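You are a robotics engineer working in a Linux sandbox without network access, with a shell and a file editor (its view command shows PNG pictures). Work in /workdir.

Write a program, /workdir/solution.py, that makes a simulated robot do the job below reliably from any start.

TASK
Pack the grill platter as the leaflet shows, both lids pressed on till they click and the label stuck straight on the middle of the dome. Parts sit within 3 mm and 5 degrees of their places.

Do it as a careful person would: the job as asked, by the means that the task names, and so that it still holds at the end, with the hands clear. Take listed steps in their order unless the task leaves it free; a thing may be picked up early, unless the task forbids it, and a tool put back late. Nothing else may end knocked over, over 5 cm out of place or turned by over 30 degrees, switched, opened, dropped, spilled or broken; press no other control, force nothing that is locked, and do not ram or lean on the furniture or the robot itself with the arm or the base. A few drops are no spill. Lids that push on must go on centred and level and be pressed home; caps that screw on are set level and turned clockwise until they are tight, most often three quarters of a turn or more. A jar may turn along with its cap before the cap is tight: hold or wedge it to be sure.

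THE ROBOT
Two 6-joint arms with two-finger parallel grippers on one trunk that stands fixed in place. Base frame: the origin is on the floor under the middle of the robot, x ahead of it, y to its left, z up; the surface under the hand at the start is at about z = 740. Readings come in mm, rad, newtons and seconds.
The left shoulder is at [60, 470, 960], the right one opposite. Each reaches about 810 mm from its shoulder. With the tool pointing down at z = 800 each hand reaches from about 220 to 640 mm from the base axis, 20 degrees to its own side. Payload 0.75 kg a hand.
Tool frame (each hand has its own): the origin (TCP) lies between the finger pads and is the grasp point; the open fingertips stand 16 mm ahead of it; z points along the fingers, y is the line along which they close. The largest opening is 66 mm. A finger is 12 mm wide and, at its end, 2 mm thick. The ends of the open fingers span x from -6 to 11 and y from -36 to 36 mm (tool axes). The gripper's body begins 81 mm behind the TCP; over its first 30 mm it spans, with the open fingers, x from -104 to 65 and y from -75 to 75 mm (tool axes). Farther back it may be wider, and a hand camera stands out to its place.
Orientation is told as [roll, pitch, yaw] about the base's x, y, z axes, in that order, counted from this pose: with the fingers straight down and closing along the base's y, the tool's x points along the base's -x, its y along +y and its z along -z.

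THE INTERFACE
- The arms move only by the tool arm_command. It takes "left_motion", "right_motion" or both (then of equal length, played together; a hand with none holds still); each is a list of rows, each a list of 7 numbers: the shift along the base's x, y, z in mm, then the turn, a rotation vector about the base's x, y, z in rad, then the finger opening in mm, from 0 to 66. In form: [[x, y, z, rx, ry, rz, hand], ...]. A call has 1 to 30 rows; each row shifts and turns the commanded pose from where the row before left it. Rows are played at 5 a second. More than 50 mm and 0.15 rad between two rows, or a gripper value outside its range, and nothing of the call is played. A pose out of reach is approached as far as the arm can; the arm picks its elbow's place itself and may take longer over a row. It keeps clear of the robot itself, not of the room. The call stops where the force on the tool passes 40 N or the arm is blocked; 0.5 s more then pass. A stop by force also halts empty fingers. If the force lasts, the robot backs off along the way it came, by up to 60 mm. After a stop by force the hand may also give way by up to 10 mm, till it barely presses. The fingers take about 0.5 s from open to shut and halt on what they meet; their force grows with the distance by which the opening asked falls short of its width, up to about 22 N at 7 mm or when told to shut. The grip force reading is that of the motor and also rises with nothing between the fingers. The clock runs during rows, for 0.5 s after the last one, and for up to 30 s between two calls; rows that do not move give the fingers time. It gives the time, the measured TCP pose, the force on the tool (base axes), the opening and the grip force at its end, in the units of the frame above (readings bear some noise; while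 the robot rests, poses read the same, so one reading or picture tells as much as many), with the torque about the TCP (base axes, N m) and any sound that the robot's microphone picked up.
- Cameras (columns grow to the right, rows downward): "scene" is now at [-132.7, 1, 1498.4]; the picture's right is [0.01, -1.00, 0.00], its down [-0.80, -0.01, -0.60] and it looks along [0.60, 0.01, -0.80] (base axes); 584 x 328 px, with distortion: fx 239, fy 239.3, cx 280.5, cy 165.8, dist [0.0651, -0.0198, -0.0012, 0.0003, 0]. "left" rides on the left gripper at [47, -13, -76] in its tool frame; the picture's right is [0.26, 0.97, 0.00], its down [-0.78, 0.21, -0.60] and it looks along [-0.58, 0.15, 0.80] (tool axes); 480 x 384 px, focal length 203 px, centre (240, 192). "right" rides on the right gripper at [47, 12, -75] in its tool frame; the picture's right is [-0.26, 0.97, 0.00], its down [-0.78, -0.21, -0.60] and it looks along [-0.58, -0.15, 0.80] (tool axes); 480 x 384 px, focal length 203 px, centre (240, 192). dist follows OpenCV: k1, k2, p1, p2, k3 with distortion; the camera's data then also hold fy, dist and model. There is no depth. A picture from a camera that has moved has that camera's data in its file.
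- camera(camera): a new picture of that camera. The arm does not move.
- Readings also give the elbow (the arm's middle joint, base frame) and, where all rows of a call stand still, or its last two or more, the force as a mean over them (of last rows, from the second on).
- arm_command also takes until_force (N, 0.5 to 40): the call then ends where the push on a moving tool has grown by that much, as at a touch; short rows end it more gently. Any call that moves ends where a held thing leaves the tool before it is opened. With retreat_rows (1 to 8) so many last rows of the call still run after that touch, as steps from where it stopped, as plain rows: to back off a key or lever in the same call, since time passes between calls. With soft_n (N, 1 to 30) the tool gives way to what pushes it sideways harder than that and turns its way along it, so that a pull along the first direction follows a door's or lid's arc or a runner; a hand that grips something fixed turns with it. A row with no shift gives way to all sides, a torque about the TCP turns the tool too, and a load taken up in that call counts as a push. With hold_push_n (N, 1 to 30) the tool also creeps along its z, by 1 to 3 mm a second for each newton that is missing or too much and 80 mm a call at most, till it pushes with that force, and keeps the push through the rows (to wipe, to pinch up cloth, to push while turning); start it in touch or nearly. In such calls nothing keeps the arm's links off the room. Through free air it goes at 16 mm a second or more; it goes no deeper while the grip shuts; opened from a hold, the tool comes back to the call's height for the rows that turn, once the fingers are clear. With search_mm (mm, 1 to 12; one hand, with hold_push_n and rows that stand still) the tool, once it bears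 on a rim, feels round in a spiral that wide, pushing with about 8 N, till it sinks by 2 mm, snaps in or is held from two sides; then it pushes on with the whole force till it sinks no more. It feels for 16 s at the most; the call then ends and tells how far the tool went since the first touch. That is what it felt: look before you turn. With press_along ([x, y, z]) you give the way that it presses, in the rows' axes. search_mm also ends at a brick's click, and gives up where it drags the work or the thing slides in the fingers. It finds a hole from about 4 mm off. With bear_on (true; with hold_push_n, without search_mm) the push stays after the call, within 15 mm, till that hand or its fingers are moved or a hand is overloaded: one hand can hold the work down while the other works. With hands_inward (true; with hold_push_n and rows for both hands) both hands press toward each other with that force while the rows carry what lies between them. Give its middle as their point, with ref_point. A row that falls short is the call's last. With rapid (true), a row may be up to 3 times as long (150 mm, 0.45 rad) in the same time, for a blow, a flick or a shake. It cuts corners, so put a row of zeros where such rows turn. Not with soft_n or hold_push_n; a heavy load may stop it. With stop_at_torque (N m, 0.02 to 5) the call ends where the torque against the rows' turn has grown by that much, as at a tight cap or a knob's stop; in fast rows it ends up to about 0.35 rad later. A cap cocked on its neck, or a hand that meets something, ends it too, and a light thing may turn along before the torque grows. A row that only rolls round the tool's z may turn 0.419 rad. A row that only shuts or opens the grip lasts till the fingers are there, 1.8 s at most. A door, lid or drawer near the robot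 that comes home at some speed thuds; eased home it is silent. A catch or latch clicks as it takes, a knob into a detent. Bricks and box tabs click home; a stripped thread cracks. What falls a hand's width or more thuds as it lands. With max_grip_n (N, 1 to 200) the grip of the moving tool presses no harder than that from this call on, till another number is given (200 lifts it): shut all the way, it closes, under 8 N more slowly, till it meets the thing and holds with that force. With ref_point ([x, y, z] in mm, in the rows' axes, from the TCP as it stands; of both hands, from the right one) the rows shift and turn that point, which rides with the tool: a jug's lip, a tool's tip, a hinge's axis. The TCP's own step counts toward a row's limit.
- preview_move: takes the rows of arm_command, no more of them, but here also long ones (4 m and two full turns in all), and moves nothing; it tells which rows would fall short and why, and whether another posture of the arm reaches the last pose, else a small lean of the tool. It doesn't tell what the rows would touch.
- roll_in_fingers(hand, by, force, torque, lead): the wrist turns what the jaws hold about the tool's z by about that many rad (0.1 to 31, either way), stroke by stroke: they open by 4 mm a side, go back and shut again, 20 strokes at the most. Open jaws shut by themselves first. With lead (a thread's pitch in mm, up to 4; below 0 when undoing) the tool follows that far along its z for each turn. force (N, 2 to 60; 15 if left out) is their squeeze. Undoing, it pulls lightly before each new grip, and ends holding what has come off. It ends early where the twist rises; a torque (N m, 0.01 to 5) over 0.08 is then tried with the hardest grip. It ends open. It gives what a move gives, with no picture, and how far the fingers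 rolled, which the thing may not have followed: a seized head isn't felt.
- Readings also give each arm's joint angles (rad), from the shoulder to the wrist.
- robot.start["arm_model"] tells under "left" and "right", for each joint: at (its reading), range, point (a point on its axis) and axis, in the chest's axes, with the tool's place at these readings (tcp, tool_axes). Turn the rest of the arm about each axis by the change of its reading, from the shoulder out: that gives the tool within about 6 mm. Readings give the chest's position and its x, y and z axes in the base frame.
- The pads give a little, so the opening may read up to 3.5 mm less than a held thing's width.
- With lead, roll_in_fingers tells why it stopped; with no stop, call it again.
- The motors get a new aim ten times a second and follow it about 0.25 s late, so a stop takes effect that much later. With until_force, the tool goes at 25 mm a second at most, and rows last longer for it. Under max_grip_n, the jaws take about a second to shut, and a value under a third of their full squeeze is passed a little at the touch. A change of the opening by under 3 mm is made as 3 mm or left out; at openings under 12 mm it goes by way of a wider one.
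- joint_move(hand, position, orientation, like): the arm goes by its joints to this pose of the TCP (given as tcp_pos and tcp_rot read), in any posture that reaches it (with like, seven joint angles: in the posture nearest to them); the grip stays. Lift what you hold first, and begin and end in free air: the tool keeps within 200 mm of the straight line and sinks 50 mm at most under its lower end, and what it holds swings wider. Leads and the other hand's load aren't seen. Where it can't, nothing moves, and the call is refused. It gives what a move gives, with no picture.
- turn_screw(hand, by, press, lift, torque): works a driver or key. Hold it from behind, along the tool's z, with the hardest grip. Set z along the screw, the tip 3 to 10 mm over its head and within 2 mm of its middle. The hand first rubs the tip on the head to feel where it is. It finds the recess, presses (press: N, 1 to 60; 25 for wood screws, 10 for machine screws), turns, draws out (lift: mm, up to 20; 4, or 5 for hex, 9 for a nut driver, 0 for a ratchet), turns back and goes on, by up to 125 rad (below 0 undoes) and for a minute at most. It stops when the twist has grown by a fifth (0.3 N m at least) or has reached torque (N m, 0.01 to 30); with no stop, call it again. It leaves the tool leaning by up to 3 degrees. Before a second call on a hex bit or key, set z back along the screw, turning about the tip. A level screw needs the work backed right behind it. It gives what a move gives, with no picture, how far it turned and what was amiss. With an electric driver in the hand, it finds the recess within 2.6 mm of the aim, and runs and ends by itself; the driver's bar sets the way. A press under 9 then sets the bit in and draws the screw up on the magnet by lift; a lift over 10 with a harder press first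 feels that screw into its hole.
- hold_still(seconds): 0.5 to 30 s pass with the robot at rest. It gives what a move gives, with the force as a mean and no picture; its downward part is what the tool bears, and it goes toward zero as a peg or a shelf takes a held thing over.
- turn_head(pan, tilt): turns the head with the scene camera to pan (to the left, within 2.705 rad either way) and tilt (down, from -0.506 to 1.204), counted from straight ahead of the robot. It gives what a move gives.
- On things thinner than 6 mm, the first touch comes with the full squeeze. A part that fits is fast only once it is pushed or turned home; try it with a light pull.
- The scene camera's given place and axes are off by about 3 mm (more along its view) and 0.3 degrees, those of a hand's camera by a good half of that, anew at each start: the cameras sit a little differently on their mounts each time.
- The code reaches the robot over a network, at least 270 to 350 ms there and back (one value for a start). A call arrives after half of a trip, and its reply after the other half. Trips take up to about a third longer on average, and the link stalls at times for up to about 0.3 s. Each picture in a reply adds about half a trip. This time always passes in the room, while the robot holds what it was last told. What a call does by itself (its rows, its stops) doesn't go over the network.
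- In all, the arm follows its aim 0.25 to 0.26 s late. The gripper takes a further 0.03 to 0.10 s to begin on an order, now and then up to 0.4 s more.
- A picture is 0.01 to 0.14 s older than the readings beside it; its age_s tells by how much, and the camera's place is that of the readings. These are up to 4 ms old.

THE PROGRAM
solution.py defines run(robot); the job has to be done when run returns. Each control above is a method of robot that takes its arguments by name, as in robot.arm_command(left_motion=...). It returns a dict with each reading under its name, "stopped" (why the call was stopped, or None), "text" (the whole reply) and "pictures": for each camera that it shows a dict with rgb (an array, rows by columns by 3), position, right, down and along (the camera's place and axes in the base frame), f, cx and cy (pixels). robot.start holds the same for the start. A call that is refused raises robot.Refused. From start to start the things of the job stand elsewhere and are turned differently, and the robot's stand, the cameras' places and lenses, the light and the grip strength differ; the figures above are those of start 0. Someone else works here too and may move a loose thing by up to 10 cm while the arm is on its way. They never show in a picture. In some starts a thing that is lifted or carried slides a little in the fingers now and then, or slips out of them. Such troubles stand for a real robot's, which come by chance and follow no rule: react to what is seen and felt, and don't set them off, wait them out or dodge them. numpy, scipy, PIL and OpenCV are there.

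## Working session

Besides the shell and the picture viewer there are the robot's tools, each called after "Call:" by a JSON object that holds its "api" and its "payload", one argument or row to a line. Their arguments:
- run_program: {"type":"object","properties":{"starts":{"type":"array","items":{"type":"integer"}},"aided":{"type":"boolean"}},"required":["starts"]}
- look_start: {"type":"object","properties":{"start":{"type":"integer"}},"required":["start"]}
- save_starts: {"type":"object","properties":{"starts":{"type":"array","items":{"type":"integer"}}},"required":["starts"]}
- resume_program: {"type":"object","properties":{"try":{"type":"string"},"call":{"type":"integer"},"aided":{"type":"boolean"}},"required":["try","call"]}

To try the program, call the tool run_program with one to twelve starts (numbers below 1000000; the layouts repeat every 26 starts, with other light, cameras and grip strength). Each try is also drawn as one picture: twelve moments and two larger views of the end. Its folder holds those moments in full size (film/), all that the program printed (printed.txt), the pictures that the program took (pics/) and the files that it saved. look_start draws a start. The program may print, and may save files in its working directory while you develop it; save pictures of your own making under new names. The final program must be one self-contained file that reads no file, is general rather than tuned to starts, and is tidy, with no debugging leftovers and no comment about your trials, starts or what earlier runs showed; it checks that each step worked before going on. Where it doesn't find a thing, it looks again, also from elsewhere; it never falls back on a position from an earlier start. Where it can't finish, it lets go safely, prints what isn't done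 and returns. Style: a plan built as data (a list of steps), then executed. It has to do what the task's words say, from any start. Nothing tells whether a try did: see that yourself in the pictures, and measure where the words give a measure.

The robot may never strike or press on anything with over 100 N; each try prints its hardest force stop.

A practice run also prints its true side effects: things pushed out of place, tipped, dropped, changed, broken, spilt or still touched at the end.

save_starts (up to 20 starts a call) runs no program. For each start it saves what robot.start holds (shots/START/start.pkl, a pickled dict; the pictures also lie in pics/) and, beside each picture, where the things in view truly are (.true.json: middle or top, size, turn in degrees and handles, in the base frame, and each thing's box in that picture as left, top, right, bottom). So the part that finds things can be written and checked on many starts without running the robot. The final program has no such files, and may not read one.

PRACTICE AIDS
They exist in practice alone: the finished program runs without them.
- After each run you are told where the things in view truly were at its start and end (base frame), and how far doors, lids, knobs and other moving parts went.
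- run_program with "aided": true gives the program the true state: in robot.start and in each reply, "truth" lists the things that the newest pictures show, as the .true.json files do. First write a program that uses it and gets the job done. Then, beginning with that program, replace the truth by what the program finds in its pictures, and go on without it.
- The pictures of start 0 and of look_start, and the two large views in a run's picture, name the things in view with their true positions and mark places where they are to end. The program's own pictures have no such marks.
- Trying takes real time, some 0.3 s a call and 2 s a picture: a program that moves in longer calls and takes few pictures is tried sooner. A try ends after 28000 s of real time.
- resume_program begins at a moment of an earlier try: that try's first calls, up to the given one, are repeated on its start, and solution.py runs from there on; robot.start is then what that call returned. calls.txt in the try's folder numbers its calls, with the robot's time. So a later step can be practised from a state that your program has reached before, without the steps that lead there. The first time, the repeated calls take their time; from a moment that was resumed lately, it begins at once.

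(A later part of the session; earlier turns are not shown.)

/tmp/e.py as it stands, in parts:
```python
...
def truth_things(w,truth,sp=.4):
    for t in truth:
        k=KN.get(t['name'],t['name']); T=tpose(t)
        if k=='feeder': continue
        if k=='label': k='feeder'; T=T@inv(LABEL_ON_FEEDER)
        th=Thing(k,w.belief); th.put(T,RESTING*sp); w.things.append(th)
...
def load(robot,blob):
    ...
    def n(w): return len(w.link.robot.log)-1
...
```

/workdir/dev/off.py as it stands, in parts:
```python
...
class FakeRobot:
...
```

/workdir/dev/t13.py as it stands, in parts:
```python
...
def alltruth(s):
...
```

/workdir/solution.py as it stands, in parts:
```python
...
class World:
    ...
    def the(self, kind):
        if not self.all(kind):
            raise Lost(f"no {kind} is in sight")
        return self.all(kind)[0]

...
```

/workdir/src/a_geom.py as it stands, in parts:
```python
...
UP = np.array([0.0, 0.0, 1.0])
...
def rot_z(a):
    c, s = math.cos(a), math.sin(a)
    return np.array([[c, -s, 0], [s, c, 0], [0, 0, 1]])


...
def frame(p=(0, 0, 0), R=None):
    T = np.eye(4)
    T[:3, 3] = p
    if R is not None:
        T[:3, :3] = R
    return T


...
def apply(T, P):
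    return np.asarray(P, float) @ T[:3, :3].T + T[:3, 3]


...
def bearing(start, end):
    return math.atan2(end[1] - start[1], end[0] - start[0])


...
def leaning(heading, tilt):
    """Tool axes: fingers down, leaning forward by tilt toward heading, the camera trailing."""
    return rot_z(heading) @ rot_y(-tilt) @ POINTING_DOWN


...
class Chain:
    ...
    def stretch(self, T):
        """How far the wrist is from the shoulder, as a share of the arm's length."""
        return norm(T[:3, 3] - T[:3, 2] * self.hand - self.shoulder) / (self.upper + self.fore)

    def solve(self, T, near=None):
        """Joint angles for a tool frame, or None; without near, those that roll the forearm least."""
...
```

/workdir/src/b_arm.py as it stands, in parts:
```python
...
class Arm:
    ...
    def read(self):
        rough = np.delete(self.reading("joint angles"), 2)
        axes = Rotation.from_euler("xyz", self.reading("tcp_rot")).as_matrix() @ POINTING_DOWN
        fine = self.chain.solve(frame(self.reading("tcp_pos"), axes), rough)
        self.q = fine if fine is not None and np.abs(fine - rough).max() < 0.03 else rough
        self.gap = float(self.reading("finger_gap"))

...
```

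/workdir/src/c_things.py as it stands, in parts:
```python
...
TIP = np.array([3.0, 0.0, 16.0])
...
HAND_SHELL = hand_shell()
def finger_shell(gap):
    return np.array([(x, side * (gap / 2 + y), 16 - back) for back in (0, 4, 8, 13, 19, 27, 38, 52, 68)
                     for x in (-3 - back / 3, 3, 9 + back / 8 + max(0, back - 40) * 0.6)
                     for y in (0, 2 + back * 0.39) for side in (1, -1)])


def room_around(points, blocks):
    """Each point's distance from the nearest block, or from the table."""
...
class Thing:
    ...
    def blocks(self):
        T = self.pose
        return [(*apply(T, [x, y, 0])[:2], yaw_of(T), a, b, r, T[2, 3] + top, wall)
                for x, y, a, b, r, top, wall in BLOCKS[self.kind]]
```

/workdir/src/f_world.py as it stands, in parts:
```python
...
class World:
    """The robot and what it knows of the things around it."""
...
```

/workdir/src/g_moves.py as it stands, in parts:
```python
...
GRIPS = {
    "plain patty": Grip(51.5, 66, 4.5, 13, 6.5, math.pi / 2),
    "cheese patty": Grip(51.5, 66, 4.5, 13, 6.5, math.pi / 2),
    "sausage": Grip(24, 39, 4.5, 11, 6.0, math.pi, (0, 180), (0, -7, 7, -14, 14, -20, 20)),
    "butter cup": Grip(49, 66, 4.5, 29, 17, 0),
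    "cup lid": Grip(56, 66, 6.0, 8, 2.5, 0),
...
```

```bash
cd /workdir; for f in dev/t13.py dev/t27.py dev/rp.py dev/pic.py dev/calls.py dev/off.py; do echo "### $f"; cat $f; done
```

```text
### dev/t13.py
exec(open('dev/off.py').read()); exec(open('dev/w1.py').read())
import json
def alltruth(s):
    out=[]
    for c in('scene','left','right'):
        for t in json.load(open(f'shots/{s}/pics/000_{c}.true.json'))['things']:
            if t['centre'] not in [o['centre'] for o in out]: out.append(t)
    def mid(ks,name,z):
        P=[t for t in out if t['name'] in ks]
        if name not in [t['name'] for t in out]:
            c=np.mean([t['centre'] for t in P],0); out.append(dict(name=name,centre=list(c),yaw=P[0]['yaw'],foot_top_z=[740,748]))
    mid(('plain patty','cheese-topped patty'),'patty board',8); mid(('beef sausage',),'sausage board',8)
    return out
if __name__=='__main__':
  for s in map(int,sys.argv[1:]):
    st=pickle.load(open(f'shots/{s}/start.pkl','rb')); w=World(FakeRobot(st)); truth_things(w,alltruth(s)); tray=w.the('tray'); t0=time.time(); out=[]
    steps=[('plain patty',p) for p in((-105,70),(-105,-70),(105,0))]+[('cheese patty',p) for p in((-105,0),(105,70),(105,-70))]+[('sausage',p) for p in LONG_POCKETS]+[('butter cup',(0,0)),('cup lid',(0,0))]
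    for kind,p in steps:
        c=[t for t in w.all(kind) if not t.packed]
        if not c: out.append('none'); continue
        th=min(c,key=lambda t:norm(t.place-w.left.chain.shoulder)); goal=tray.pose@frame([*p,TRAY_FLOOR+(28 if kind=='cup lid' else 0)]); o=kind[:2]+':'
        for k in range(3):
            try: leg,stop=next_leg(w,th,goal)
            except Trouble as e: o+='FAIL'; break
            o+='%s%.0f/%.0f'%(leg.arm.name[0],np.degrees(tilt_of(leg.grasp)),leg.cost)+('' if stop is None else '>%d>'%(stop[2,3]-740))+('t' if leg.turn and 'patty' in kind else '')
            th.put((goal if stop is None else stop)@frame(R=rot_z(leg.turn)),RESTING)
            if stop is None: break
        th.packed=True; out.append(o)
    print(s,'%.0fs'%(time.time()-t0),' '.join(out))
### dev/t27.py
import sys; A=sys.argv[1:]; __name__='x'
exec(open('dev/t13.py').read()); exec(open('dev/lab.py').read())
for s in map(int,A):
    st=pickle.load(open(f'shots/{s}/start.pkl','rb')); w=World(FakeRobot(st)); truth_things(w,alltruth(s)); tray=w.the('tray'); L,R=w.arms
    D=tray.pose@frame([0,0,63]); out='%2d'%s
    for flip in(1,-1):
        T=D@pinch((-27,0,11),-90,43,flip); q=L.chain.solve(T); out+=' | %6.1f %s'%(strain(L,T),np.degrees(q).round().astype(int) if q is not None else None)
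    TL=w.the('feeder').pose@LABEL_ON_FEEDER; out+=' y%4.0f'%np.degrees(yaw_of(TL))
    for flip in(1,-1):
        G=TL@pinch((32,-24,3),0,20,flip); H=TL@frame([14.2,0,40])@frame(R=rot_y(-1.05))@frame([-14.2,0,0])@inv(TL)@G
        out+=' | '+' '.join('%.0f'%strain(R,T) for T in(G,H))+' %s'%np.degrees(R.chain.solve(G)[3:]).round().astype(int)
    print(out)
for z in(880,940):
  for fl,fr in itertools.product((1,-1),(1,-1)):
    H=frame([470,0,z],rot_z(math.radians(-45))@rot_x(-.3)@rot_y(.3)); a,b=H@pinch((-31,0,0),-90,0,fl),H@pinch((32,-24,0),0,0,fr)
    print(z,fl,fr,'%.1f %.1f'%(strain(L,a),strain(R,b)),np.degrees(L.chain.solve(a)).round(),np.degrees(R.chain.solve(b)).round(),(inv(H)@a@L.lens)[:3,3],(inv(H)@b@R.lens)[:3,3])
### dev/rp.py
# rp.py run cols scale [-o] [map=red] idx... : replay a run with the current source (or its own: -o) and draw the fits of the looks
import sys,os
args=sys.argv[1:]; run_=args[0]; cols,sc=int(args[1]),float(args[2]); own='-o' in args; mp=[a[4:] for a in args if a.startswith('map=')]
crop=[list(map(int,a[1:].split(','))) for a in args[3:] if a[0]=='c']
idx=[int(a) for a in args[3:] if a.isdigit()]
exec(open('/workdir/dev/off.py').read())
run_=os.path.abspath(run_ if '/' in run_ else sorted(glob.glob('runs/%s*'%run_))[0]); os.chdir('/tmp')
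src=open(run_+'/solution.py' if own else '/workdir/solution.py').read(); exec(compile(src,'solution.py','exec')); os.chdir('/workdir')
R=Replay(run_,max(idx) if idx else None); ims=[]; keep0=Fit.keep
def keep(f):
    keep0(f); i=len(R.log)-1
    if i in idx:
        v=f.view; im=(255*np.clip(v.rgb[...,::-1]/255.,0,1)**.7).astype(np.uint8)
        if mp: m=v.maps[mp[0]]; im=np.repeat((255*(m-m.min())/(m.max()-m.min())).astype(np.uint8)[...,None],3,2)
        im=cv2.resize(im,None,fx=sc,fy=sc,interpolation=cv2.INTER_CUBIC)
        def dot(uv,c):
            for u in ((uv+.5)*sc-.5):
                if 0<=u[0]<im.shape[1]-1 and 0<=u[1]<im.shape[0]-1: im[int(u[1]+.5),int(u[0]+.5)]=c
        for t in f.things:
            for g in thing_edges(v,t,2): uv,d=v.project(g[1]); dot(uv[d>15],(0,255,255))
            for local,n,px,sh in f.measure(t,2)[0]: dot(px,(255,0,255) if mp else (0,255,0))
        if f.eye.name!='scene' if hasattr(f,'eye') else True: im=im[::-1,::-1].copy()
        if crop: x,y,w,h=[int(c*sc) for c in crop[0]]; im=im[y:y+h,x:x+w].copy()
        cv2.putText(im,str(i),(3,14),0,.5,(0,255,255)); ims.append(im)
Fit.keep=keep
os.chdir('/tmp')
try: _run(R)
except Replay.End: pass
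except Exception: traceback.print_exc()
os.chdir('/workdir')
if ims: sheet(ims,cols)
### dev/pic.py
import sys,pickle,glob,cv2,numpy as np
# pic.py run cols scale idx... (log indices; idx:x,y,w,h crops in upright picture)
run=sys.argv[1]; run=run if '/' in run else sorted(glob.glob('runs/%s*'%run))[0]
log=pickle.load(open(run+'/log.pkl','rb')); files=sorted(glob.glob(run+'/pics/*.png')); n={c:[f for f in files if f.endswith(c+'.png')] for c in('scene','left','right')}; m={}
for i,(name,kw,rep) in enumerate(log):
    for c in rep.get('pictures',{}): m[i]=n[c].pop(0)
cols,sc=int(sys.argv[2]),float(sys.argv[3]); ims=[]; crop=None; want=[]
for a in sys.argv[4:]:
    if a[0]=='c': crop=list(map(int,a[1:].split(','))) if a[1:] else None; continue
    if '-' in a: lo,hi=a.split('-')[:2]; cam=(a.split('-')+[''])[2]; want+=[(i,crop) for i in m if int(lo)<=i<=int(hi) and cam in m[i]]
    else: want.append((int(a),crop))
for k,crop in want:
    f=m[k]; i=cv2.imread(f)
    if 'scene' not in f: i=i[::-1,::-1]
    if crop: x,y,w,h=crop; i=i[y:y+h,x:x+w]
    i=cv2.resize((255*(i/255.)**.8).astype(np.uint8),None,fx=sc,fy=sc,interpolation=cv2.INTER_CUBIC if sc>=1 else cv2.INTER_AREA); cv2.putText(i,'%d %s'%(k,f.split('_')[-1][:-4]),(3,14),0,.5,(0,255,255)); ims.append(i)
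H=max(i.shape[0] for i in ims);W=max(i.shape[1] for i in ims)
ims=[cv2.copyMakeBorder(i,0,H-i.shape[0],0,W-i.shape[1],0) for i in ims]
while len(ims)%cols: ims.append(ims[0]*0)
cv2.imwrite('pics/m.png',np.vstack([np.hstack(ims[r:r+cols]) for r in range(0,len(ims),cols)]))
### dev/calls.py
import pickle,sys,glob,numpy as np
run=sys.argv[1]; run=run if '/' in run else sorted(glob.glob('runs/%s*'%run))[0]
log=pickle.load(open(run+'/log.pkl','rb')); lo,hi=int(sys.argv[2]),int(sys.argv[3])
for i,(n,kw,r) in enumerate(log):
    if lo<=i<=hi and 't' in r:
        a='right' if 'right_motion' in kw else 'left'; m=kw.get(a+'_motion',[[0]*7])
        extra=[l for l in r['text'].splitlines() if not l.startswith(('left','right','t:','chest','head'))]
        print(i,n[:4],a[0],len(m),'%.0f'%m[-1][-1],r[a+'_tcp_pos'],r[a+'_finger_gap'],r[a+'_gripper_force'],r[a+'_contact_force'],{k:v for k,v in kw.items() if 'motion' not in k} or '',*extra)
### dev/off.py
import pickle,glob,sys,time
for f in sorted(glob.glob('/workdir/src/[a-z]_*.py')): exec(compile(open(f).read(),f,'exec'))
np.set_printoptions(precision=1,suppress=True,linewidth=190,formatter={'float':lambda v:'%5.1f'%v})
KN={'platter tray':'tray','cheese-topped patty':'cheese patty','beef sausage':'sausage','clear dome lid':'dome','platter label':'label'}
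def tpose(t): return frame([t['centre'][0],t['centre'][1],t['foot_top_z'][0]],rot_z(math.radians(t['yaw'])))
def sheet(ims,cols,fn='pics/m.png'):
    ims=list(ims);H=max(i.shape[0] for i in ims);W=max(i.shape[1] for i in ims)
    ims=[cv2.copyMakeBorder(i,0,H-i.shape[0],0,W-i.shape[1],0) for i in ims]
    while len(ims)%cols: ims.append(ims[0]*0)
    cv2.imwrite(fn,np.vstack([np.hstack(ims[r:r+cols]) for r in range(0,len(ims),cols)]))
def draw(view,Ps,sc=1.5,gamma=.7,rot=True,text=''):
    im=(255*np.clip(view.rgb[...,::-1]/255.,0,1)**gamma).astype(np.uint8); im=cv2.resize(im,None,fx=sc,fy=sc,interpolation=cv2.INTER_CUBIC)
    for P,col in Ps:
        uv,d=view.project(P)
        for u in uv[d>5]:
            u=(u+.5)*sc-.5
            if 0<=u[0]<im.shape[1]-1 and 0<=u[1]<im.shape[0]-1: im[int(u[1]+.5),int(u[0]+.5)]=col
    im=im[::-1,::-1].copy() if rot else im
    cv2.putText(im,text,(3,14),0,.5,(0,255,255)); return im
class FakeRobot:
    class Refused(Exception): pass
    def __init__(s,start): s.start=start
class Replay:
    """Feeds a logged run back to the program."""
    class Refused(Exception): pass
    class End(BaseException): pass
    def __init__(s,folder,stop=None):
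        s.log=[]; s.full=pickle.load(open(folder+'/log.pkl','rb')); s.files=sorted(glob.glob(folder+'/pics/*.png')); s.stop=stop
        s.n={c:[f for f in s.files if f.endswith(c+'.png')] for c in('scene','left','right')}
        s.start=s.next('start'); s.truth=s.start.get('truth')
    def next(s,name):
        if len(s.log)>=len(s.full) or (s.stop and len(s.log)>s.stop): raise s.End()
        n,kw,rep=s.full[len(s.log)]
        if n!=name: print('replay diverged at',len(s.log),n,name); raise s.End()
        s.log.append((n,kw,rep))
        if 'refused' in rep: raise s.Refused(rep['refused'])
        rep=dict(rep); rep['pictures']={c:dict(p,rgb=cv2.imread(s.n[c].pop(0))[...,::-1].copy()) for c,p in rep['pictures'].items()}
        s.truth=rep.get('truth') or getattr(s,'truth',None)
        return rep
    def __getattr__(s,name):
        if name=='truth': raise AttributeError
        def kind(n,kw):
            if n!='arm_command': return n
            m=np.array(kw.get('left_motion') or kw.get('right_motion')); return 'move' if np.abs(m[:,:6]).max()>0 else 'grip'
        def f(**kw):
            k=kind(name,kw); peek=lambda: kind(*s.full[len(s.log)][:2]) if len(s.log)<len(s.full) else None
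            if k=='move' and peek() not in('move',None): return s.last
            skipped=False
            while k!='move' and peek()=='move': s.last=s.next('arm_command'); skipped=True
            rep=s.next(name)
            if 't' in rep: s.last=rep
            elif skipped: rep=dict(s.last,pictures=rep['pictures'])
            return rep
        return f
def wire(B,n=20):
    return np.vstack([B[i]+(B[j]-B[i])*np.linspace(0,1,n)[:,None] for i in range(8) for j in range(i) if bin(i^j).count('1')==1])
```

View /workdir/start0/pics/000_scene.png

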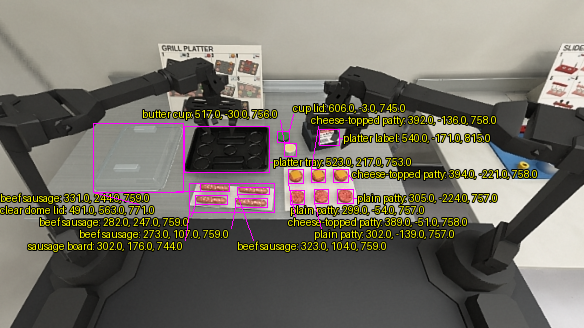

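```bash
cd /workdir; ls runs; ls runs/029_start11; cat > /tmp/a.py <<'E'
import sys; sys.argv=['x']; __name__='x'
exec(open('dev/t13.py').read())
for s in range(26):
    T=alltruth(s); o='%2d '%s
    for n in('platter tray','clear dome lid','butter cup','cup lid','platter label','patty board','sausage board'):
        t=[t for t in T if t['name']==n]
        o+=' %s %s'%(n.split()[-1][:4], t and '%3.0f %4.0f %4.0f'%(*t[0]['centre'][:2],t[0]['yaw']))
    print(o)
E
python3 /tmp/a.py
```

```text
002_start1
004_start0
005_start0
006_start0
007_start0
008_start0
008_start5
008_start8
009_start0
010_start0
011_start0
012_start0
013_start0
014_start1
014_start19
015_start22
016_start0
017_start1
018_start1
018_start5
019_start1
020_start1
021_start1
022_start1
023_start11
024_start11
025_start11
026_start11
027_start11
028_start11
029_start11
calls.txt
film
film.png
log.pkl
pics
printed.txt
solution.py
trace.txt
 0  tray 523  217  -88 lid 491  563    1 cup 517  -30  -73 lid 606   -3  -76 labe 540 -171  -73 boar 347 -138  -88 boar 302  176  -94
 1  tray 514  201  -90 lid 469  549    7 cup 516  -17 -109 lid 604  -26  -72 labe 666 -174 -103 boar 355 -170  -92 boar 297  151  -86
 2  tray 504  217  -87 lid 453  578   -2 cup 517  -72  -85 lid 588    1  -96 labe 550 -200 -102 boar 348 -171  -98 boar 299  235  -87
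 3  tray 541  189  -92 lid 470  532   -1 cup 540  -30  -94 lid 614  -35  -90 labe 607 -144 -103 boar 390 -140  -86 boar 342  236  -94
 4  tray 499  105  -86 lid 424  466   -2 cup 519 -141  -85 lid 616 -127  -67 labe 696 -208  -96 boar 356 -262  -87 boar 302   75  -92
 5  tray 521  183  -88 lid 439  558   -2 cup 505  -42  -99 lid 600  -32 -105 labe 667 -144  -86 boar 340 -145  -85 boar 303  207  -91
 6  tray 497  217  -87 lid 434  571   -5 cup 521    2  -82 lid 633  -60 -121 labe 529 -236  -55 boar 364 -134  -87 boar 300  194  -88
 7  tray 490  220  -90 lid 456  545    8 cup 513  -73 -101 lid 595   -6 -110 labe 571 -166  -88 boar 348 -138  -93 boar 307  168  -90
 8  tray 501  214  -93 lid 532  527   -2 cup 499  -29  -85 lid 614  -35  -98 labe 516 -151  -99 boar 356 -158  -92 boar 296  194  -86
 9  tray 512  194  -90 lid 438  551  -18 cup 506  -49  -83 lid 626  -21  -78 labe 516 -212  -64 boar 350 -145  -97 boar 306  174  -92
10  tray 493  200  -90 lid 457  576   12 cup 512  -27  -82 lid 595  -27  -92 labe 587 -154  -80 boar 372 -114  -91 boar 296  220  -93
11  tray 519   38  -90 lid 503  411    0 cup 549 -192  -86 lid 644 -207 -102 labe 542 -336  -83 boar 389 -302  -88 boar 332   81  -91
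12  tray 516  217  -91 lid 445  571  -16 cup 516    7  -81 lid 599   -5  -82 labe 559 -180  -66 boar 356 -130  -97 boar 305  205  -93
13  tray 549  156  -91 lid 506  506   14 cup 565  -93 -107 lid 644  -65  -85 labe 700 -239  -82 boar 406 -195  -89 boar 339  171  -92
14  tray 518   58  -91 lid 509  385    1 cup 564 -166  -88 lid 684 -162 -119 labe 665 -336  -62 boar 400 -289  -81 boar 332   80  -89
15  tray 523  202  -96 lid 464  536    2 cup 514  -51  -95 lid 598  -35 -116 labe 630 -159 -110 boar 347 -172  -93 boar 300  140  -90
16  tray 513  187  -93 lid 431  536    5 cup 521  -20  -88 lid 604  -41  -89 labe 542 -217  -88 boar 347 -167  -89 boar 308  208  -90
17  tray 497  219  -88 lid 431  556    7 cup 511    9  -92 lid 492  -78  -91 labe 529 -203 -122 boar 339 -110  -87 boar 293  197  -92
18  tray 529  204  -82 lid 419  572   -9 cup 518  -51  -89 lid 593  -25  -90 labe 637 -132  -96 boar 349 -152  -93 boar 301  214  -93
19  tray 503  197  -82 lid 454  525    1 cup 510  -28  -90 lid 598  -34  -99 labe 645 -177  -83 boar 369 -134  -88 boar 297  193  -92
20  tray 493  200  -90 lid 434  534    8 cup 511  -48  -91 lid 592  -45  -85 labe 672 -103  -99 boar 365 -110  -93 boar 304  217  -87
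21  tray 514  106  -89 lid 444  449   13 cup 512 -171  -76 lid 591 -123  -88 labe 671 -195 -110 boar 345 -221  -89 boar 307  105  -92
22  tray 493  201  -90 lid 459  543  -14 cup 512  -39  -65 lid 609  -27  -97 labe 583 -183  -69 boar 336 -108  -89 boar 305  208  -92
23  tray 516  201  -94 lid 539  554   -8 cup 511  -16  -82 lid 621  -29 -124 labe 557 -146  -90 boar 344 -134  -93 boar 304  217  -88
24  tray 497  205  -89 lid 411  540   -5 cup 509   -5 -111 lid 515  -89 -107 labe 582 -151  -86 boar 338 -138  -87 boar 298  211  -95
25  tray 504  202  -92 lid 432  557   12 cup 508  -10  -97 lid 581   -8  -89 labe 583 -137 -118 boar 355 -135  -91 boar 304  207  -89
```

```bash
cd /workdir; cat > dev/t28.py <<'E'
import sys; A=sys.argv[1:]; __name__='x'
exec(open('dev/t13.py').read())
for s in map(int,A):
    st=pickle.load(open(f'shots/{s}/start.pkl','rb')); w=World(FakeRobot(st)); truth_things(w,alltruth(s)); lid=w.the('cup lid')
    w.things=[t for t in w.things if t.kind not in FOOD]; g=GRIPS['cup lid']; bl=w.blocks(lid); print(s,lid.place)
    for a in w.arms:
      for tilt in range(28,56,3):
        best=None
        for h in range(0,360,5):
            T=frame(lid.place)@g.frame(math.radians(h),(math.radians(tilt),0,0),-10); q=a.chain.solve(T)
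            if q is None: continue
            m=np.minimum(q-a.chain.limits[:,0],a.chain.limits[:,1]-q).min(); body=room_around(apply(T,HAND_SHELL),bl).min(); fi=room_around(apply(T,finger_shell(66)),bl).min()
            sc=min(m/.03,body/6)
            if m>0 and (best is None or sc>best[0]): best=(sc,h,m,a.chain.stretch(T),body,fi,HAND_SHELL[room_around(apply(T,HAND_SHELL),bl).argmin()])
        if best and best[0]>-.5: print('  ',a.name,tilt,'sc %.1f h %d margin %.3f stretch %.3f body %.0f fing %.1f'%best[:-1],best[-1])
E
python3 dev/t28.py 0 3 6 8 9 10 12 22 23
```

```text
0 [606.0  -3.0 740.0]
   left 40 sc 0.0 h 320 margin 0.000 stretch 0.973 body 13 fing 2.5 [ 55.0   8.0 -70.0]
   left 43 sc 1.2 h 320 margin 0.037 stretch 0.959 body 8 fing 2.4 [ 55.0   8.0 -70.0]
   left 46 sc 0.5 h 330 margin 0.045 stretch 0.953 body 3 fing 2.3 [ 55.0  25.0 -70.0]
   left 49 sc 0.4 h 300 margin 0.026 stretch 0.955 body 3 fing -0.1 [ 55.0 -25.0 -70.0]
   left 52 sc 0.5 h 300 margin 0.038 stretch 0.946 body 3 fing -0.3 [ 55.0 -25.0 -70.0]
   left 55 sc 0.6 h 300 margin 0.045 stretch 0.938 body 4 fing 0.3 [ 55.0 -25.0 -70.0]
   right 46 sc 0.4 h 20 margin 0.019 stretch 0.961 body 2 fing 2.3 [ 20.0 -75.0 -81.0]
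   right 49 sc 0.2 h 20 margin 0.037 stretch 0.951 body 1 fing 2.2 [ 20.0 -75.0 -103.0]
   right 52 sc 0.4 h 15 margin 0.013 stretch 0.954 body 9 fing 2.0 [  0.0 -75.0 -81.0]
   right 55 sc 0.6 h 15 margin 0.019 stretch 0.947 body 9 fing 1.9 [  0.0 -75.0 -81.0]
3 [614.0 -35.0 740.0]
   right 34 sc 0.6 h 30 margin 0.017 stretch 0.974 body 5 fing -11.0 [ 20.0 -75.0 -81.0]
   right 37 sc 1.6 h 25 margin 0.047 stretch 0.963 body 11 fing -4.7 [  0.0 -75.0 -81.0]
   right 40 sc 2.0 h 20 margin 0.060 stretch 0.956 body 17 fing -6.3 [  0.0 -75.0 -81.0]
   right 43 sc 2.8 h 20 margin 0.085 stretch 0.944 body 19 fing -7.9 [  0.0 -75.0 -81.0]
   right 46 sc 3.0 h 20 margin 0.101 stretch 0.933 body 18 fing -7.0 [-20.0 -75.0 -81.0]
   right 49 sc 3.0 h 20 margin 0.112 stretch 0.923 body 18 fing -4.8 [-20.0 -75.0 -81.0]
   right 52 sc 3.1 h 20 margin 0.118 stretch 0.914 body 19 fing -3.2 [ 55.0 -25.0 -70.0]
   right 55 sc 2.2 h 15 margin 0.094 stretch 0.918 body 13 fing -0.3 [ 65.0 -25.0 -84.0]
6 [633.0 -60.0 740.0]
   right 34 sc 0.7 h 30 margin 0.020 stretch 0.973 body 5 fing 2.5 [ 20.0 -75.0 -81.0]
   right 37 sc 0.1 h 30 margin 0.065 stretch 0.958 body 1 fing 2.5 [ 20.0 -75.0 -81.0]
   right 40 sc -0.1 h 35 margin 0.101 stretch 0.943 body -0 fing 2.5 [ 55.0 -25.0 -70.0]
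   right 43 sc -0.2 h 35 margin 0.124 stretch 0.930 body -1 fing 2.4 [ 32.0 -36.0 -103.0]
   right 46 sc -0.1 h 5 margin 0.018 stretch 0.961 body -0 fing 2.3 [ 20.0 -75.0 -81.0]
   right 49 sc -0.4 h 5 margin 0.031 stretch 0.953 body -2 fing 2.2 [  0.0 -75.0 -81.0]
   right 55 sc -0.4 h 5 margin 0.041 stretch 0.939 body -2 fing -0.2 [  0.0 -75.0 -81.0]
8 [614.0 -35.0 740.0]
9 [626.0 -21.0 740.0]
   right 40 sc 0.0 h 40 margin 0.000 stretch 0.973 body 6 fing 2.5 [ 32.0 -36.0 -103.0]
   right 43 sc 1.0 h 35 margin 0.036 stretch 0.960 body 6 fing 2.4 [ 20.0 -53.6 -81.0]
   right 46 sc 0.3 h 35 margin 0.061 stretch 0.948 body 2 fing 2.3 [ 20.0 -75.0 -103.0]
   right 49 sc -0.4 h 20 margin 0.030 stretch 0.953 body -2 fing 2.2 [ 20.0 -75.0 -81.0]
   right 52 sc 0.3 h 15 margin 0.009 stretch 0.955 body 4 fing 2.0 [  0.0 -75.0 -81.0]
   right 55 sc 0.6 h 15 margin 0.017 stretch 0.948 body 4 fing 1.9 [  0.0 -75.0 -81.0]
10 [595.0 -27.0 740.0]
   left 46 sc 0.5 h 315 margin 0.021 stretch 0.960 body 3 fing 2.3 [ 55.0   8.0 -70.0]
   left 49 sc -0.1 h 325 margin 0.033 stretch 0.952 body -0 fing -0.1 [ 65.0   8.0 -84.0]
   left 52 sc -0.0 h 305 margin 0.034 stretch 0.947 body -0 fing -0.5 [ 55.0  -8.0 -70.0]
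   left 55 sc 0.0 h 305 margin 0.043 stretch 0.938 body 0 fing -0.1 [ 55.0  -8.0 -70.0]
   right 31 sc 0.8 h 30 margin 0.027 stretch 0.974 body 5 fing -5.6 [ 20.0 -75.0 -81.0]
   right 34 sc 1.3 h 20 margin 0.038 stretch 0.969 body 12 fing -3.3 [ 20.0 -75.0 -81.0]
   right 37 sc 1.7 h 20 margin 0.075 stretch 0.955 body 10 fing -3.8 [  0.0 -75.0 -81.0]
   right 40 sc 2.2 h 15 margin 0.076 stretch 0.952 body 13 fing -1.3 [  0.0 -75.0 -81.0]
   right 43 sc 2.6 h 15 margin 0.096 stretch 0.940 body 15 fing -1.5 [  0.0 -75.0 -81.0]
   right 46 sc 2.7 h 15 margin 0.109 stretch 0.930 body 16 fing -0.0 [-20.0 -75.0 -81.0]
   right 49 sc 2.8 h 10 margin 0.085 stretch 0.934 body 20 fing 2.2 [ 65.0  25.0 -84.0]
   right 52 sc 2.4 h 15 margin 0.121 stretch 0.913 body 14 fing -0.6 [ 65.0  25.0 -84.0]
   right 55 sc 1.8 h 20 margin 0.146 stretch 0.894 body 11 fing -3.4 [ 65.0  25.0 -84.0]
12 [599.0  -5.0 740.0]
   left 40 sc 0.9 h 320 margin 0.026 stretch 0.966 body 13 fing 2.5 [ 55.0   8.0 -70.0]
   left 43 sc 1.3 h 325 margin 0.053 stretch 0.955 body 8 fing 1.5 [ 55.0   8.0 -70.0]
   left 46 sc 0.5 h 300 margin 0.031 stretch 0.957 body 3 fing 2.3 [ 55.0 -25.0 -70.0]
   left 49 sc 0.5 h 295 margin 0.016 stretch 0.958 body 7 fing -0.1 [ 55.0 -25.0 -70.0]
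   left 52 sc 0.9 h 295 margin 0.028 stretch 0.949 body 8 fing -2.7 [ 55.0 -25.0 -70.0]
   left 55 sc 1.1 h 295 margin 0.033 stretch 0.942 body 8 fing -3.5 [ 55.0 -25.0 -70.0]
   right 37 sc 0.3 h 30 margin 0.008 stretch 0.973 body 2 fing 2.5 [ 20.0 -75.0 -81.0]
   right 40 sc 1.0 h 25 margin 0.029 stretch 0.965 body 7 fing 2.5 [ 20.0 -75.0 -81.0]
   right 43 sc 1.2 h 25 margin 0.059 stretch 0.953 body 7 fing 2.4 [ 20.0 -75.0 -81.0]
   right 46 sc 1.8 h 20 margin 0.054 stretch 0.950 body 13 fing 2.3 [  0.0 -75.0 -81.0]
   right 49 sc 2.3 h 20 margin 0.068 stretch 0.941 body 14 fing 2.2 [  0.0 -75.0 -81.0]
   right 52 sc 2.3 h 20 margin 0.076 stretch 0.932 body 14 fing 2.0 [  0.0 -75.0 -81.0]
   right 55 sc 2.2 h 20 margin 0.079 stretch 0.924 body 13 fing 1.9 [ 65.0 -25.0 -84.0]
22 [609.0 -27.0 740.0]
   left 52 sc -0.2 h 320 margin 0.006 stretch 0.956 body -1 fing -2.6 [ 55.0   8.0 -70.0]
   left 55 sc -0.3 h 320 margin 0.018 stretch 0.947 body -2 fing -3.6 [ 55.0   8.0 -70.0]
   right 34 sc 0.3 h 35 margin 0.017 stretch 0.974 body 2 fing 1.5 [ 20.0 -75.0 -81.0]
   right 37 sc 0.4 h 20 margin 0.014 stretch 0.972 body 3 fing 2.5 [ 20.0 -75.0 -81.0]
   right 40 sc 0.6 h 15 margin 0.019 stretch 0.968 body 9 fing 2.5 [ 20.0 -75.0 -81.0]
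   right 43 sc 1.6 h 15 margin 0.047 stretch 0.957 body 9 fing 2.4 [  0.0 -75.0 -81.0]
   right 46 sc 1.5 h 15 margin 0.065 stretch 0.946 body 9 fing 2.3 [  0.0 -75.0 -81.0]
   right 49 sc 1.5 h 15 margin 0.077 stretch 0.937 body 9 fing 2.2 [  0.0 -75.0 -81.0]
   right 52 sc 1.6 h 10 margin 0.048 stretch 0.942 body 17 fing 2.0 [  0.0 -75.0 -81.0]
   right 55 sc 1.7 h 10 margin 0.051 stretch 0.935 body 13 fing 1.9 [ 65.0 -25.0 -84.0]
23 [621.0 -29.0 740.0]
```

```bash
cd /workdir; cat > dev/t29.py <<'E'
import sys; A=sys.argv[1:]; __name__='x'
exec(open('dev/t13.py').read())
for s in map(int,A):
    st=pickle.load(open(f'shots/{s}/start.pkl','rb')); w=World(FakeRobot(st)); truth_things(w,alltruth(s)); lid=w.the('cup lid')
    w.things=[t for t in w.things if t.kind not in FOOD]; bl=w.blocks(lid); print(s,lid.place)
    for a in w.arms:
      res=[]
      spot=lid.place+UP*11+14*rot_z(bearing(lid.place,a.chain.shoulder))[:,0]
      for tilt in range(20,56,3):
        for h in range(-90,91,5):
          for spin in range(-90,91,15):
            R=leaning(math.radians(h),math.radians(tilt))@rot_z(math.radians(spin)); T=frame(spot+UP*6*abs(R[2,0])-R@TIP,R); q=a.chain.solve(T)
            if q is None: continue
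            m=np.minimum(q-a.chain.limits[:,0],a.chain.limits[:,1]-q).min()
            if m<0.01: continue
            r=room_around(apply(T,HAND_SHELL),bl); body=r.min()
            res.append((min(m/.03,body/6),tilt,h,spin,m,a.chain.stretch(T),body,HAND_SHELL[r.argmin()]))
      if res:
        best=max(res,key=lambda r:r[0]); print('  ',a.name,'sc %.1f tilt %d h %d spin %d margin %.3f stretch %.3f body %.0f'%best[:-1],best[-1])
E
python3 dev/t29.py 0 3 6 8 9 10 12 22 23
```

```text
0 [606.0  -3.0 740.0]
   left sc 4.1 tilt 44 h -50 spin -75 margin 0.122 stretch 0.932 body 25 [ 55.0  25.0 -70.0]
   right sc 3.2 tilt 50 h 15 spin 60 margin 0.101 stretch 0.930 body 19 [ 20.0 -75.0 -81.0]
3 [614.0 -35.0 740.0]
   left sc 2.1 tilt 53 h -45 spin 30 margin 0.062 stretch 0.940 body 12 [ 55.0 -25.0 -70.0]
   right sc 6.2 tilt 41 h 30 spin 60 margin 0.185 stretch 0.913 body 38 [ 20.0 -75.0 -81.0]
6 [633.0 -60.0 740.0]
   right sc 3.9 tilt 47 h 5 spin 60 margin 0.118 stretch 0.929 body 26 [ 20.0 -75.0 -81.0]
8 [614.0 -35.0 740.0]
   left sc 1.8 tilt 53 h -35 spin -30 margin 0.055 stretch 0.943 body 15 [ 20.0  53.6 -81.0]
   right sc 1.8 tilt 38 h 5 spin 90 margin 0.053 stretch 0.962 body 12 [-32.0 -36.0 -103.0]
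9 [626.0 -21.0 740.0]
   left sc 2.1 tilt 53 h -40 spin 30 margin 0.064 stretch 0.940 body 15 [ 55.0 -25.0 -70.0]
   right sc 3.2 tilt 50 h 15 spin 60 margin 0.098 stretch 0.931 body 19 [ 20.0 -75.0 -81.0]
10 [595.0 -27.0 740.0]
   left sc 3.4 tilt 44 h -40 spin -60 margin 0.101 stretch 0.940 body 22 [ 20.0  53.6 -81.0]
   right sc 5.9 tilt 38 h 20 spin 60 margin 0.176 stretch 0.922 body 36 [-20.0 -10.7 -81.0]
12 [599.0  -5.0 740.0]
   left sc 4.4 tilt 41 h -40 spin -60 margin 0.133 stretch 0.934 body 28 [ 55.0  25.0 -70.0]
   right sc 4.5 tilt 44 h 20 spin 60 margin 0.134 stretch 0.928 body 30 [-20.0 -75.0 -81.0]
22 [609.0 -27.0 740.0]
   left sc 2.4 tilt 50 h -45 spin -60 margin 0.087 stretch 0.935 body 15 [ 55.0  25.0 -70.0]
   right sc 5.0 tilt 41 h 20 spin 60 margin 0.153 stretch 0.926 body 30 [-20.0 -53.6 -81.0]
23 [621.0 -29.0 740.0]
   left sc 1.8 tilt 53 h -40 spin 45 margin 0.055 stretch 0.942 body 11 [ 20.0 -75.0 -103.0]
   right sc 2.3 tilt 44 h 10 spin 90 margin 0.082 stretch 0.945 body 14 [-20.0 -10.7 -81.0]
```

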